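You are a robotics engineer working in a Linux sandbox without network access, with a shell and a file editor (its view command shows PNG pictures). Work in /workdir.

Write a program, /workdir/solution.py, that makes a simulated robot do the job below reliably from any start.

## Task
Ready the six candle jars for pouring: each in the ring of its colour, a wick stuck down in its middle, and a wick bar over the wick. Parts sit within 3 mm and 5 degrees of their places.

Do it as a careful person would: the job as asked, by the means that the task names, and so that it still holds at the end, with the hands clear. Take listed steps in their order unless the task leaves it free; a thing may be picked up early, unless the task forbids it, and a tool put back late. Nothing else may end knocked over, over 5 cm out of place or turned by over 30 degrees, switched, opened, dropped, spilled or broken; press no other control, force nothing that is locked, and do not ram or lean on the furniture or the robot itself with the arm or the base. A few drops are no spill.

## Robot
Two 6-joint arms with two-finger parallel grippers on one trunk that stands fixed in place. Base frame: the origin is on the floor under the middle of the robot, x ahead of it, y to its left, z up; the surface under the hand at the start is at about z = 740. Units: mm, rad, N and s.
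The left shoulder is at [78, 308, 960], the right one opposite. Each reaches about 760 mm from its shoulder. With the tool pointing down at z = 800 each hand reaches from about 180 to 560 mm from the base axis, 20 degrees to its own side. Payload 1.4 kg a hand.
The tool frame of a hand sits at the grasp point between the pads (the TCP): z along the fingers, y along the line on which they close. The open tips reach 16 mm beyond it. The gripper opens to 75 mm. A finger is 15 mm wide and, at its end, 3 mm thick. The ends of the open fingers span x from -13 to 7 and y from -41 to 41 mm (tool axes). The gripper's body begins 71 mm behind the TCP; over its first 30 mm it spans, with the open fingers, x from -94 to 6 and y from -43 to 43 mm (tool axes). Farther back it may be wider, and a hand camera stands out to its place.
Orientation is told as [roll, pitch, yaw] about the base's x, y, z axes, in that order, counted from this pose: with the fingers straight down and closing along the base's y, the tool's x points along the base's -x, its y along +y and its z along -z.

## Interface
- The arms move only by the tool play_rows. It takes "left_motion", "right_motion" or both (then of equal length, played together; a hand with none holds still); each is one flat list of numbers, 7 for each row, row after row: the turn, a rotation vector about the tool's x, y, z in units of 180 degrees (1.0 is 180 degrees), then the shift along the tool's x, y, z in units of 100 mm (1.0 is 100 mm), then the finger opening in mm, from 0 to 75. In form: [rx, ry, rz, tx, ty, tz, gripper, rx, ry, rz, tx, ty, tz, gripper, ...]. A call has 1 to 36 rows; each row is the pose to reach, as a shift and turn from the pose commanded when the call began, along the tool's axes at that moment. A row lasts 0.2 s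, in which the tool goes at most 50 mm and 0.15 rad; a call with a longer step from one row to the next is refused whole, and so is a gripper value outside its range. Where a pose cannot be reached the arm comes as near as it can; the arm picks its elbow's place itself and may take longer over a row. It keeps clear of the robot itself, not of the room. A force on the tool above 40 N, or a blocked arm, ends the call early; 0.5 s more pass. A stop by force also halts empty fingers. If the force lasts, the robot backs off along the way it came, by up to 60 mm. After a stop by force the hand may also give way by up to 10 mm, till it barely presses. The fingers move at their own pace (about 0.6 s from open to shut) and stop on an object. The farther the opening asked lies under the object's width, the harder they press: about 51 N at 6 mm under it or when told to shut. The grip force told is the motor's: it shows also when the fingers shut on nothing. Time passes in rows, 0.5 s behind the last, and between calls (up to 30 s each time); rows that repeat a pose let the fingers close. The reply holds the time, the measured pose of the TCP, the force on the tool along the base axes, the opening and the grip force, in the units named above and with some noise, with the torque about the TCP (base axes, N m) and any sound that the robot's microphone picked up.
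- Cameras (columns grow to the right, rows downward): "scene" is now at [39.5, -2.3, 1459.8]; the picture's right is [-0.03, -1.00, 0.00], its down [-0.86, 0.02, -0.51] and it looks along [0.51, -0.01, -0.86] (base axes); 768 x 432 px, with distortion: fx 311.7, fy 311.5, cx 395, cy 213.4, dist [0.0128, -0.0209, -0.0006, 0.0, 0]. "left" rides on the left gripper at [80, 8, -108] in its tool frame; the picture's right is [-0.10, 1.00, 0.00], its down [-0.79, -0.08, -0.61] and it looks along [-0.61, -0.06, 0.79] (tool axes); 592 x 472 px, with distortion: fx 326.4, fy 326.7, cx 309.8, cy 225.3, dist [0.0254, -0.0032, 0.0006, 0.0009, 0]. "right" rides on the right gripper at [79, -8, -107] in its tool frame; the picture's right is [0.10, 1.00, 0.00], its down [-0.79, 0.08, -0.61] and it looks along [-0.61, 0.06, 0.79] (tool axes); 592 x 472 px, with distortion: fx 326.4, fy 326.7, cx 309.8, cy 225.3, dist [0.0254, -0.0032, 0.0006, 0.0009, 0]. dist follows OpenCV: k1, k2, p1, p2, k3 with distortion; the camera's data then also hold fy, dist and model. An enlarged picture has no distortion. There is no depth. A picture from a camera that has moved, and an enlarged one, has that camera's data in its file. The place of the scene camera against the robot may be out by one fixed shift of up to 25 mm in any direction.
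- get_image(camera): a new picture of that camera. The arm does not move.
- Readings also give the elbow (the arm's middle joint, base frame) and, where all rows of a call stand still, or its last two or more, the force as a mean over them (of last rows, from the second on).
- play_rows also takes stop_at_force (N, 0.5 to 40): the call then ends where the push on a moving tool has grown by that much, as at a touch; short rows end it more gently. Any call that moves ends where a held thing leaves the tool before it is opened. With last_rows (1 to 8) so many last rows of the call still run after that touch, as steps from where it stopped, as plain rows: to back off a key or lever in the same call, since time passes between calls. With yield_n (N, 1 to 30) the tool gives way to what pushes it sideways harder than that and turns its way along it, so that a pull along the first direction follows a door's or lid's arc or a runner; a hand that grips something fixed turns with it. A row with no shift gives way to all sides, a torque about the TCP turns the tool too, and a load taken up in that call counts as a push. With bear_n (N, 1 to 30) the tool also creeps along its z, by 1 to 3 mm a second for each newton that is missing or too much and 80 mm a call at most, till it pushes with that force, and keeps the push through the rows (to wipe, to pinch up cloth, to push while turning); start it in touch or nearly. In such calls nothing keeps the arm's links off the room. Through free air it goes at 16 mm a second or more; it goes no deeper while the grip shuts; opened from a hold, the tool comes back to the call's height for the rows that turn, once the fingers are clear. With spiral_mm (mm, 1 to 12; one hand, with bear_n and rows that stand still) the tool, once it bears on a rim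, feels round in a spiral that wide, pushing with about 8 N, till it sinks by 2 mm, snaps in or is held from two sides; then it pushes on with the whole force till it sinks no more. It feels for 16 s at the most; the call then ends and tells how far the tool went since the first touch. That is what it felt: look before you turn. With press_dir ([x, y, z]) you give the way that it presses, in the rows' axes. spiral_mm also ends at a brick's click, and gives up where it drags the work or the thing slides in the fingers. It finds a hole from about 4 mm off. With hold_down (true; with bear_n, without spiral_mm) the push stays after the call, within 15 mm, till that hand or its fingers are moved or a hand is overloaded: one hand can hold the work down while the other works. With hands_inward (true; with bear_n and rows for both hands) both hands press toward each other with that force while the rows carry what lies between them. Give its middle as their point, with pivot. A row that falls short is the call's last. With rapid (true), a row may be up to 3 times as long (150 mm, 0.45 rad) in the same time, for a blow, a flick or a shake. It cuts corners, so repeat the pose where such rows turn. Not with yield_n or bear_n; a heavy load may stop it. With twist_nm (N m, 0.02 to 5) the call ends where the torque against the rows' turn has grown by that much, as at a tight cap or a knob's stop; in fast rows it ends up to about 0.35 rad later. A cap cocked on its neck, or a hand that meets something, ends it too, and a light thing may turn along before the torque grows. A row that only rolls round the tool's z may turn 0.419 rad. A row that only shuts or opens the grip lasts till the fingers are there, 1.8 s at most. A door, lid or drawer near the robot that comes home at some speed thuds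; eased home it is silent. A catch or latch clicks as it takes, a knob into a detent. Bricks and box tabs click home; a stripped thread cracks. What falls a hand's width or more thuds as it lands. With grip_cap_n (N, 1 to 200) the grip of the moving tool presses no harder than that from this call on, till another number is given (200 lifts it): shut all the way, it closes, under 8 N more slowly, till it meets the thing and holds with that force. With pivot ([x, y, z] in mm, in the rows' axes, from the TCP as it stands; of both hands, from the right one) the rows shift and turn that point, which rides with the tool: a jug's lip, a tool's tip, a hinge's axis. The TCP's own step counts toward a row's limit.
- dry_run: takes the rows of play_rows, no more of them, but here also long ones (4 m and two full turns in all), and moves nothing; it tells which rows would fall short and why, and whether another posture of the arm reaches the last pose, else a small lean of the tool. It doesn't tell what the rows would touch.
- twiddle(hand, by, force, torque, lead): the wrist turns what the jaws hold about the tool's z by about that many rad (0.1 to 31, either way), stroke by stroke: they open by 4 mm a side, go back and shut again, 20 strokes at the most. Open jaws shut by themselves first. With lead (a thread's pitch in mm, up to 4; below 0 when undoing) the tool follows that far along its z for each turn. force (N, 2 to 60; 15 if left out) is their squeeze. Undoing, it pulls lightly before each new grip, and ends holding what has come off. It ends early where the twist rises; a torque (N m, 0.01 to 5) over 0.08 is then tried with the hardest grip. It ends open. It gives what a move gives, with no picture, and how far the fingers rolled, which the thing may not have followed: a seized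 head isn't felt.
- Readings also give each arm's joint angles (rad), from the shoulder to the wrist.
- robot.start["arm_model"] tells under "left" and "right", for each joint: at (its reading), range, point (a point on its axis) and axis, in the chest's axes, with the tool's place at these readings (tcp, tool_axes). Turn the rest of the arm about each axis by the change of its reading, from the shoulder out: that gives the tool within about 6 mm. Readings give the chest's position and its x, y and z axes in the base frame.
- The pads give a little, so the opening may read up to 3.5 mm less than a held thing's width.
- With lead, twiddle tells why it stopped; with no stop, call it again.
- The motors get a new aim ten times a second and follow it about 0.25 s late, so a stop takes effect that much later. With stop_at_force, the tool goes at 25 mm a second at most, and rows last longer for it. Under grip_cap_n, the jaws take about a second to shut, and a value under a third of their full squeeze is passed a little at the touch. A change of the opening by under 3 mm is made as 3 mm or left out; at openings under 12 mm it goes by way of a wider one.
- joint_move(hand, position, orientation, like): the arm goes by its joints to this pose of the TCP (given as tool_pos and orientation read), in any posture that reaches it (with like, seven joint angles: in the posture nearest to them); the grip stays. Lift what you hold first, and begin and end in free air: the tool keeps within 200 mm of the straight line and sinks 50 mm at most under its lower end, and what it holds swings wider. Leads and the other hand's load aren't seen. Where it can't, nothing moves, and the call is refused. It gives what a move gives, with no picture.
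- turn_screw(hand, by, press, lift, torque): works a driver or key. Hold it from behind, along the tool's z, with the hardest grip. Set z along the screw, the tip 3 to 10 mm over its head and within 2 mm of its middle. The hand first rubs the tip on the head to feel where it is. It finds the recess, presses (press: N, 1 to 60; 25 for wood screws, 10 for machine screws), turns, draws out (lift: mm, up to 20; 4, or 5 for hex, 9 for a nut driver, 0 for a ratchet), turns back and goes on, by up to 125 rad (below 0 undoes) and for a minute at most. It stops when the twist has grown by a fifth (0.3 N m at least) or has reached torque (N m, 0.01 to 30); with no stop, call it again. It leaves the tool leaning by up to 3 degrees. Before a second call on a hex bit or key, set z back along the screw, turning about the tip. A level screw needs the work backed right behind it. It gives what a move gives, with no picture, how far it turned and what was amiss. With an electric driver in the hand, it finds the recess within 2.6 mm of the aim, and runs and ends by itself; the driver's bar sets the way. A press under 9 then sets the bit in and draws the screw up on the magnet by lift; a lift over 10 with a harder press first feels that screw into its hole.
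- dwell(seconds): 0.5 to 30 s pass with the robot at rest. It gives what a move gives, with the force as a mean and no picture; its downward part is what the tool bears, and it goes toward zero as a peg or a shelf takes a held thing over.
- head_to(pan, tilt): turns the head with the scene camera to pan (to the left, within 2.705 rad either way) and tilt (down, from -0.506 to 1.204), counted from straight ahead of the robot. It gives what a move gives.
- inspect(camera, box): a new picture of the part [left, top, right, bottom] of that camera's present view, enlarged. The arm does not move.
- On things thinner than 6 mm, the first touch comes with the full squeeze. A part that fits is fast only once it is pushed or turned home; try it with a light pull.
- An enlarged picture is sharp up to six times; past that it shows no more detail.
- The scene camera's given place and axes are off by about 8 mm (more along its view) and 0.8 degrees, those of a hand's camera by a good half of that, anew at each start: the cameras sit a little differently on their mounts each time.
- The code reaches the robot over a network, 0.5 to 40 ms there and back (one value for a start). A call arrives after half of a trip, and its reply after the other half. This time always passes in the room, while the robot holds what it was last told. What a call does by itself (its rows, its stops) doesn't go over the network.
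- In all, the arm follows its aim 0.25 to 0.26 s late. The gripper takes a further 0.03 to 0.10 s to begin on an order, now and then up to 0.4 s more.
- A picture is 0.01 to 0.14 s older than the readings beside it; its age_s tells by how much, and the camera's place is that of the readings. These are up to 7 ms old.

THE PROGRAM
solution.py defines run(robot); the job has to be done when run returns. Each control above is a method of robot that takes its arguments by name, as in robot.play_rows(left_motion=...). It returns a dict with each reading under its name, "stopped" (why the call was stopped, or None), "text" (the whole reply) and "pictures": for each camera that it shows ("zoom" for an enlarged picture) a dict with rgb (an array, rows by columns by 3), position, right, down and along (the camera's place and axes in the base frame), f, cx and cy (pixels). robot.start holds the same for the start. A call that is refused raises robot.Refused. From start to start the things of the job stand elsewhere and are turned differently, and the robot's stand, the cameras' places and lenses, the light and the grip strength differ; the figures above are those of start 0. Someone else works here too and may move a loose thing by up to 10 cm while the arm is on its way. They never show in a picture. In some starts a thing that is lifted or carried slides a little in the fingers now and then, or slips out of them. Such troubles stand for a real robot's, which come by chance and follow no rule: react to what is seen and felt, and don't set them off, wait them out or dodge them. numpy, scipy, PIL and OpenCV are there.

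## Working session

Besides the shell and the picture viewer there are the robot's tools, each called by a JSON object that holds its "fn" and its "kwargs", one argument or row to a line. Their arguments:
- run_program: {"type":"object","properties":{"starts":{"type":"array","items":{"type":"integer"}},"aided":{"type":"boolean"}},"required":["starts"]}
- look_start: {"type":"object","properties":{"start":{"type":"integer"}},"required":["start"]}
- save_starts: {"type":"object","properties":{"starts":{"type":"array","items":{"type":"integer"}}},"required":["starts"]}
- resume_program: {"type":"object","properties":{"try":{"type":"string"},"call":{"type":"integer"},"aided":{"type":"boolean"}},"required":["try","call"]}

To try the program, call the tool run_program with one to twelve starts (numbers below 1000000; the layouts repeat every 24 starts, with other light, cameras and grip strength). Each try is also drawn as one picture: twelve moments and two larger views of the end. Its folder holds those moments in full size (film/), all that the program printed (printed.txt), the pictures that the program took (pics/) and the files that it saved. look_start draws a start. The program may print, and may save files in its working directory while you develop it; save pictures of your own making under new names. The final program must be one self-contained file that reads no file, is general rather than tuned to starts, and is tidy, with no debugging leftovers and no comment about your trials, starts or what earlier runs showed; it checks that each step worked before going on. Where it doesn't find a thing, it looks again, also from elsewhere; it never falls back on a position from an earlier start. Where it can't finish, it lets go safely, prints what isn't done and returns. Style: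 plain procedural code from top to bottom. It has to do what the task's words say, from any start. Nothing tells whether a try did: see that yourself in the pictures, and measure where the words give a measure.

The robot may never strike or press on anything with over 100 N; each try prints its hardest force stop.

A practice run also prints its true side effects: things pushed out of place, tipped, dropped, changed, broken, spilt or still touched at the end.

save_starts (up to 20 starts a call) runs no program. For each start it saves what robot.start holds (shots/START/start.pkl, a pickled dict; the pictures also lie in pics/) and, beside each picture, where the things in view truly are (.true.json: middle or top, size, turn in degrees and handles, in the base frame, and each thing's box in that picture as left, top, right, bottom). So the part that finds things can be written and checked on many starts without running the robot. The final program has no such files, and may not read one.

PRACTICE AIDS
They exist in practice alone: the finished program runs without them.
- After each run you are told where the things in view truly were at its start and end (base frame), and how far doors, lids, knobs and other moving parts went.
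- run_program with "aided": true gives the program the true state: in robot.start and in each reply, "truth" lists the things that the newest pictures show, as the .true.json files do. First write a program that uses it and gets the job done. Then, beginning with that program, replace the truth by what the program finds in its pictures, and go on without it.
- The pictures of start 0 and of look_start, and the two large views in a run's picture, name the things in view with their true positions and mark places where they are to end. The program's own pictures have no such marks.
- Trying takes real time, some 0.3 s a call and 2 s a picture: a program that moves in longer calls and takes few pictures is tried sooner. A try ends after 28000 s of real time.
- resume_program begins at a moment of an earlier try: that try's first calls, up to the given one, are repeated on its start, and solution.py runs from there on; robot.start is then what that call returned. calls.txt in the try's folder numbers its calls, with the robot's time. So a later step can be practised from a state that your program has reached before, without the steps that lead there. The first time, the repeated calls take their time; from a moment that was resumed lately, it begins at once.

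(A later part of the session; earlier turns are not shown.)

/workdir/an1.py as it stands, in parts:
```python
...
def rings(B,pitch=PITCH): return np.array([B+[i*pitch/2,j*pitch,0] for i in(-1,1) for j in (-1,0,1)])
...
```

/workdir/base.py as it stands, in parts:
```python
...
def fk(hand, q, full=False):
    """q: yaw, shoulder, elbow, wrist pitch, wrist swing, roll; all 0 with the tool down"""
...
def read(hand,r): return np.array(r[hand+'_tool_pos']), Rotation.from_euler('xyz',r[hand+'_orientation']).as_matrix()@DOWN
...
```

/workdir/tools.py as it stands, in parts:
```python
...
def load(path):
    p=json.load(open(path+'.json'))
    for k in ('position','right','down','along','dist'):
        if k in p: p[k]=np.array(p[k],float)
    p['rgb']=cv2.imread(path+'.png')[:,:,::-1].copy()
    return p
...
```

View /workdir/v/a.png

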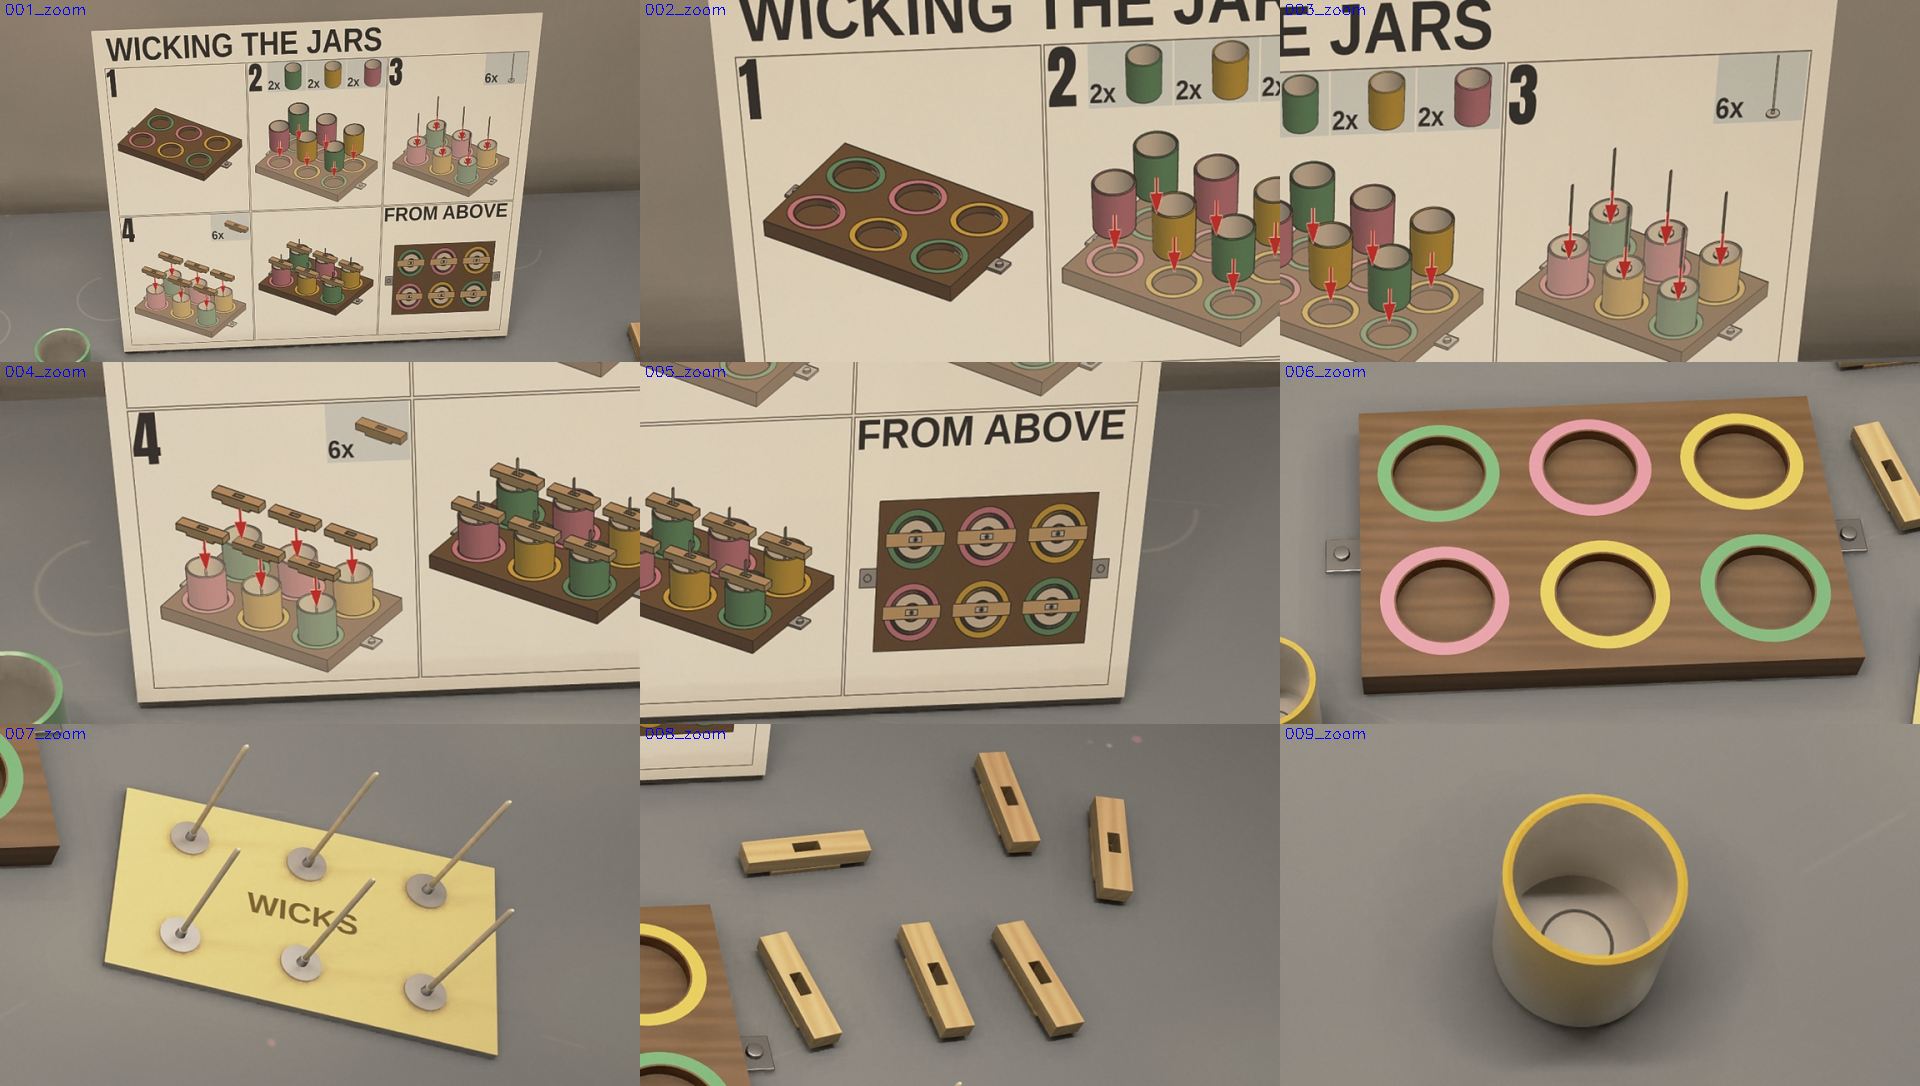

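View /workdir/v/m0.png

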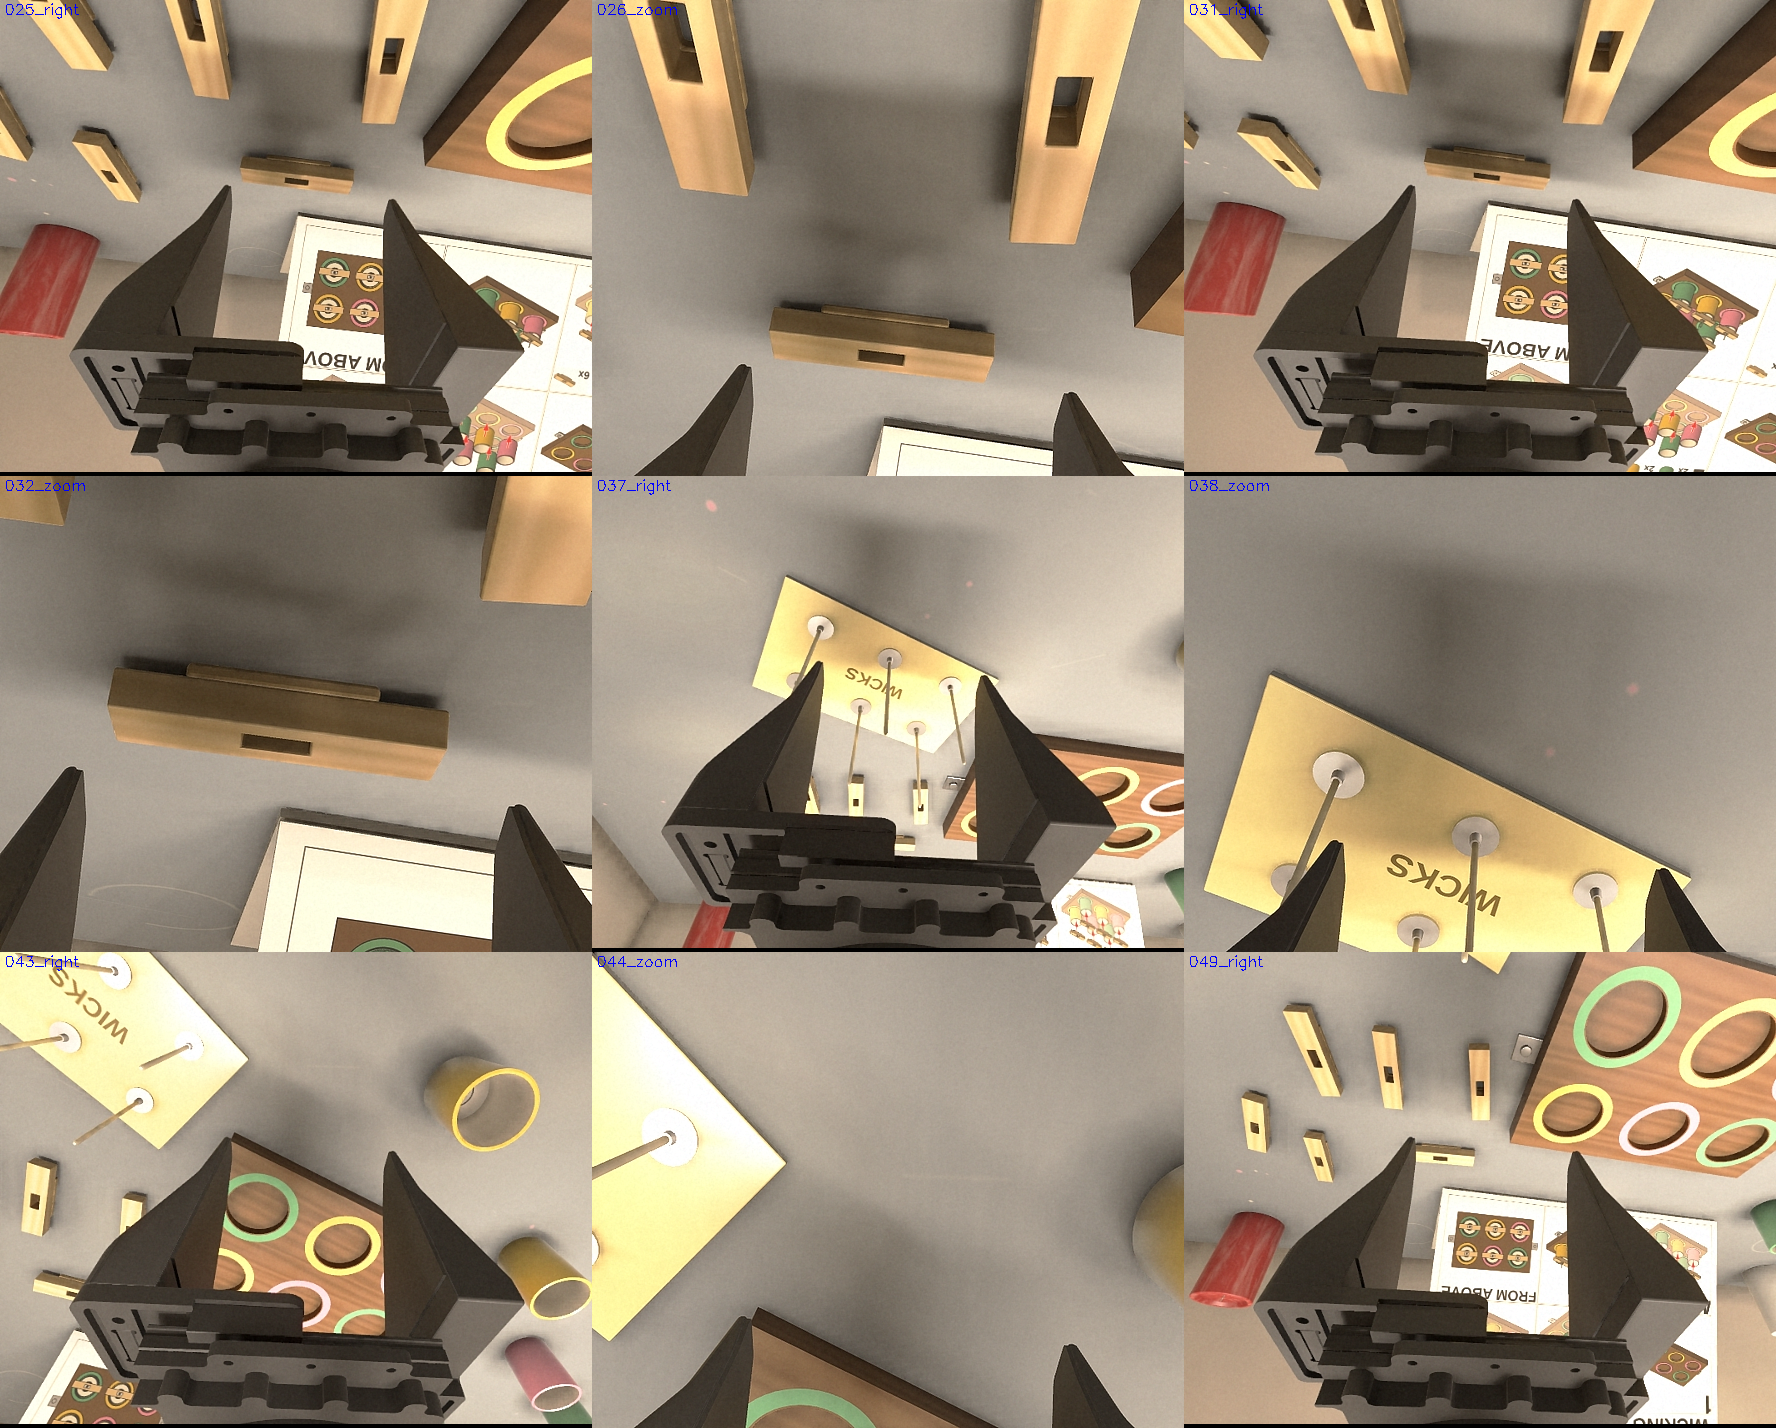

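```bash
mkdir -p /workdir/src && cd /workdir/src && cat > a_geom.py <<'EOF'
"""Ready six candle jars: jars into their rings, wicks into the jars, bars over the wicks.

Units are mm, rad and N. A pose is a 4 x 4 matrix. The world is the robot's base frame, tied to
the ring board: both arms and the scene camera are calibrated against its rings.
"""
from types import SimpleNamespace

import cv2
import numpy as np
from scipy.optimize import least_squares
from scipy.spatial.transform import Rotation

# ---------------------------------------------------------------- geometry

DEG = np.pi / 180
EX, EY, EZ = np.eye(3)


def rx(a):
    c, s = np.cos(a), np.sin(a)
    return np.array([[1, 0, 0], [0, c, -s], [0, s, c]])


def ry(a):
    c, s = np.cos(a), np.sin(a)
    return np.array([[c, 0, s], [0, 1, 0], [-s, 0, c]])


def rz(a):
    c, s = np.cos(a), np.sin(a)
    return np.array([[c, -s, 0], [s, c, 0], [0, 0, 1]])


def rot(vector):
    return cv2.Rodrigues(np.asarray(vector, float))[0]


def rotvec(R):
    return Rotation.from_matrix(R).as_rotvec()


def pose(p=(0, 0, 0), R=np.eye(3)):
    T = np.eye(4)
    T[:3, :3], T[:3, 3] = R, p
    return T


def inv(T):
    return pose(-T[:3, :3].T @ T[:3, 3], T[:3, :3].T)


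def apply(T, points):
    return np.asarray(points) @ T[:3, :3].T + T[:3, 3]


def nudged(T, step):
    """T shifted by step[:3] and turned about its own origin by step[3:], both in outer axes."""
    return pose(T[:3, 3] + step[:3], rot(step[3:]) @ T[:3, :3])


def shifted(T, shift):
    return pose(T[:3, 3] + shift, T[:3, :3])


def step_to(A, B):
    """The step for which nudged(A, step) is B."""
    return np.r_[B[:3, 3] - A[:3, 3], rotvec(B[:3, :3] @ A[:3, :3].T)]


def unit(v):
    return v / (np.linalg.norm(v, axis=-1, keepdims=True) + 1e-12)


def wrap(angle, period=2 * np.pi):
    return (angle + period / 2) % period - period / 2


def heading(v):
    return np.arctan2(v[1], v[0])


def lean(T):
    """Angle between a thing's own z and the vertical."""
    return np.arccos(np.clip(T[2, 2], -1, 1))


# ---------------------------------------------------------------- the arm's kinematics
# Joints: yaw, shoulder, elbow, wrist pitch, wrist swing, roll. With all at 0 the tool points down.

SIDE = {"left": 1, "right": -1}
DOWN = np.diag([-1.0, 1.0, -1.0])
UPPER_ARM, FOREARM, WRIST = 264.0, np.array([245.0, 0, 60]), 74.0
TO_TCP = np.array([-44, 0, -166.3])
STRAIGHT = -np.arctan2(FOREARM[0], FOREARM[2])
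Q_MIN = np.array([-2.5, -1.5, STRAIGHT + 0.12, -3.05, -1.48, -2.01])
Q_MAX = np.array([2.5, 2.0, 1.42, -0.07, 1.48, 2.01])


def shoulder(hand):
    return np.array([60.0, 300.0 * SIDE[hand], 960.0])


def chain(hand, q):
    """The tool's pose, and a point on and the direction of each joint's axis."""
    R0 = rz(q[0])
    R1 = R0 @ ry(q[1])
    R2 = R1 @ ry(q[2])
    R3 = R2 @ ry(q[3])
    R4 = R3 @ rx(q[4])
    R5 = R4 @ rz(q[5])
    points = np.cumsum([shoulder(hand), 20 * R0[:, 0], UPPER_ARM * R1[:, 2], R2 @ FOREARM,
                        -WRIST * R3[:, 2], np.zeros(3)], axis=0)
    axes = np.array([EZ, R0[:, 1], R0[:, 1], R0[:, 1], R3[:, 0], R4[:, 2]])
    return pose(points[5] + R5 @ TO_TCP, R5 @ DOWN), points, axes


def forward(hand, q):
    return chain(hand, q)[0]


def inverse(hand, T):
    """Joint angles for a tool pose; out of reach, the elbow comes out straight."""
    R = T[:3, :3] @ DOWN
    w = T[:3, 3] - R @ TO_TCP - shoulder(hand)
    yaw = heading(w)
    M = rz(-yaw) @ R
    pitch = np.arctan2(M[0, 2], M[2, 2])
    r = np.hypot(w[0], w[1]) - 20 + WRIST * np.sin(pitch)
    z = w[2] + WRIST * np.cos(pitch)
    fore = np.linalg.norm(FOREARM)
    bend = np.arccos(np.clip((r * r + z * z - UPPER_ARM ** 2 - fore ** 2) / (2 * UPPER_ARM * fore), -1, 1))
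    lift = np.arctan2(r, z) - np.arctan2(fore * np.sin(bend), UPPER_ARM + fore * np.cos(bend))
    elbow = bend + STRAIGHT
    return np.array([yaw, lift, elbow, pitch - lift - elbow, -np.arcsin(np.clip(M[1, 2], -1, 1)),
                     np.arctan2(M[1, 0], M[1, 1])])


def within_limits(q, margin=0.0):
    return bool(np.all(q > Q_MIN + margin) and np.all(q < Q_MAX - margin))


def tool_axes(yaw, tilt, roll=0.0):
    """Fingers tilted from straight down toward the heading yaw, the camera on the low side."""
    return rz(yaw) @ rx(roll) @ ry(-tilt) @ DOWN


def gravity_torque(hand, q):
    """What the arm's own weight loads each joint with, in N m."""
    T, points, axes = chain(hand, q)
    centres = np.vstack([(points[1:4] + points[2:5]) / 2, points[4], apply(T, [-40, 0, -100])])
    mass = np.array([1.47, 0.98, 0.47, 0.4, 0.6])
    carried = np.arange(1, 6) >= np.arange(6)[:, None]
    lever = ((centres - points[:, None]) * (mass * carried)[..., None]).sum(1)
    return -9.81e-3 * (axes[:, 0] * lever[:, 1] - axes[:, 1] * lever[:, 0])


EOF
cat > ../t0.py <<'EOF'
import sys; sys.path.insert(0,'src')
exec(open('src/a_geom.py').read())
import base
q=np.array([.3,.6,-.4,-.9,.2,.5])
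T=forward('right',q); p,R=base.fk('right',q); print(np.abs(T[:3,3]-p).max(),np.abs(T[:3,:3]-R).max(),inverse('right',T)-q)
print(gravity_torque('right',q))
p,R,P,A=base.fk('right',q,True)
ms=[(1.47,(P[1]+P[2])/2,1),(0.98,(P[2]+P[3])/2,2),(0.47,(P[3]+P[4])/2,3),(0.4,P[4],4),(0.6,p+R@[-40,0,-100],5)]
t=np.zeros(6)
for m,c,k in ms:
    for j in range(k+1): t[j]+=A[j]@np.cross((c-P[j])/1000,[0,0,-9.81*m])
print(t)
import pickle
L=pickle.load(open('runs/007_start0/log.pkl','rb'))
for x in L: 
    print([ (k if isinstance(k,str) else type(k).__name__) for k in x], end=' ')
EOF
cd /workdir && python3 t0.py; cat runs/007_start0/pics/025_right.json; cat runs/007_start0/pics/026_zoom.json; sed -n 1,60p exp3.py
```

```text
0.0 0.0 [-5.55111512e-17 -2.22044605e-16  6.66133815e-16 -4.44089210e-16
  8.32667268e-17  1.11022302e-16]
[-0.00000000e+00  1.03131845e+01  5.65565177e+00  8.09595316e-01
 -5.08363701e-02 -4.13209301e-03]
[ 0.00000000e+00  1.03131845e+01  5.65565177e+00  8.09595316e-01
 -5.08363701e-02 -4.13209301e-03]
['board', 'dict'] ['side', 'dict'] ['sidec', 'dict'] ['front', 'dict'] ['frontc', 'dict'] ['g17', 'dict'] ['bar', 'dict'] ['barz', 'dict'] ['bar2', 'dict'] ['bar2z', 'dict'] ['wick', 'dict'] ['wickz', 'dict'] ['jar', 'dict'] ['jarz', 'dict'] ['j1', 'dict'] ['j1', 'dict'] ['j1', 'dict'] ['j1', 'dict'] ['j1', 'dict'] ['j1', 'dict'] ['j1', 'dict'] ['j1', 'dict'] ['j1', 'dict'] ['j1', 'dict'] ['tips40', 'dict'] ['tips17', 'dict'] ['tips0', 'dict'] ['tips75', 'dict'] {"position": [483.9, -325.2, 867.7], "right": [-0.0979, 0.9944, -0.0406], "down": [0.4263, 0.0787, 0.9011], "along": [0.8993, 0.0709, -0.4316], "f": 326.4, "cx": 309.8, "cy": 225.3, "fy": 326.7, "dist": [0.0254, -0.0032, 0.0006, 0.0009, 0], "model": "radial", "age_s": 0.032}{"position": [483.9, -325.1, 867.7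], "right": [-0.0979, 0.9944, -0.0406], "down": [0.4263, 0.0787, 0.9011], "along": [0.8993, 0.0709, -0.4316], "f": 647.5, "cx": 315.4, "cy": 444.5, "age_s": 0.038}import pickle
def run(robot):
    np.set_printoptions(precision=1,suppress=True,linewidth=200)
    import time; T0=time.time(); log=[]; cmd={}
    park={h:np.array([0.9*SIDE[h],-0.2,0.2,-0.25,0,0]) for h in SIDE}
    for h in SIDE:
        p,R=fk(h,park[h]); robot.joint_move(hand=h,position=[float(v) for v in p],orientation=[float(v) for v in Rotation.from_matrix(R@DOWN).as_euler('xyz')]); cmd[h]=park[h]
    def goq(h,q,g=75,hold=0,n=None,tag=''):
        q0=cmd[h]; n=n or int(np.ceil(max(np.abs(q-q0).sum()/0.13,np.linalg.norm(fk(h,q)[0]-fk(h,q0)[0])/35,1)))
        qs=[q0+(q-q0)*(i+1)/n for i in range(n)]
        for i in range(0,n,30):
            part=qs[i:i+30]
            r=robot.play_rows(**{h+'_motion':rows_for(*fk(h,cmd[h]),[fk(h,x) for x in part+[part[-1]]*hold],g)}); cmd[h]=part[-1]
            if r['stopped']: print(r['stopped'])
        qq=ik(h,*read(h,r)); log.append((tag,h,r['time_s'],q.copy(),qq,read(h,r)[0],r[h+'_wrist_force'],r[h+'_wrist_torque']))
        return qq
    h='right'
    q0=ik(h,np.array([570,-50,930.]),tool(.46,.55))
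    goq(h,q0,tag='arr')
    for i in range(6): goq(h,q0,tag='hold')
    for i in range(3): goq(h,q0,hold=10,tag='holdlong')
    for j in range(5):
        for d in (6,12,18,24,30,33,36,30,24,18,12,6,0,-6,-9,-12,0):
            q=q0.copy(); q[j]+=d/1000; goq(h,q,tag='step%d'%j)
    rng=np.random.default_rng(0)
    D=np.array([5,14,11,9,9,9])/1000
    for trial in range(16):
        y=rng.uniform(-250,0); x=rng.choice([478,571]); R=tool(np.arctan2(y+300,x-60),.6)
        goq(h,ik(h,np.array([x,y,930.]),R),tag='up')
        qs=ik(h,np.array([x,y,875.]),R); mode=trial%2
        q=goq(h,qs,n=4,tag='first'); errs=[fk(h,q)[0]-fk(h,qs)[0]]
        for it in range(7):
            e=qs-q
            if mode==0: c=cmd[h]+e
            else: c=np.where(np.abs(e)>.0008,np.where((cmd[h]-q)*np.sign(e)>D*.7,cmd[h]+e,qs+.7*D*np.sign(e)),cmd[h])
            q=goq(h,c,tag='it%d'%mode); errs.append(fk(h,q)[0]-fk(h,qs)[0])
        print(mode,np.linalg.norm(errs,axis=1))
    print(time.time()-T0); pickle.dump(log,open('log.pkl','wb'))
```

```bash
cd /workdir && python3 - <<'EOF'
import cv2,numpy as np
ims=[cv2.imread(f'shots/{i}/pics/000_scene.png')[20:330,130:650] for i in range(24)]
for i,m in enumerate(ims): cv2.putText(m,str(i),(5,20),0,.7,(0,0,255),2)
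M=np.vstack([np.hstack(ims[i:i+4]) for i in range(0,24,4)])
cv2.imwrite('v/a.png',M); print(M.shape)
EOF
```

```text
(1860, 2080, 3)
```

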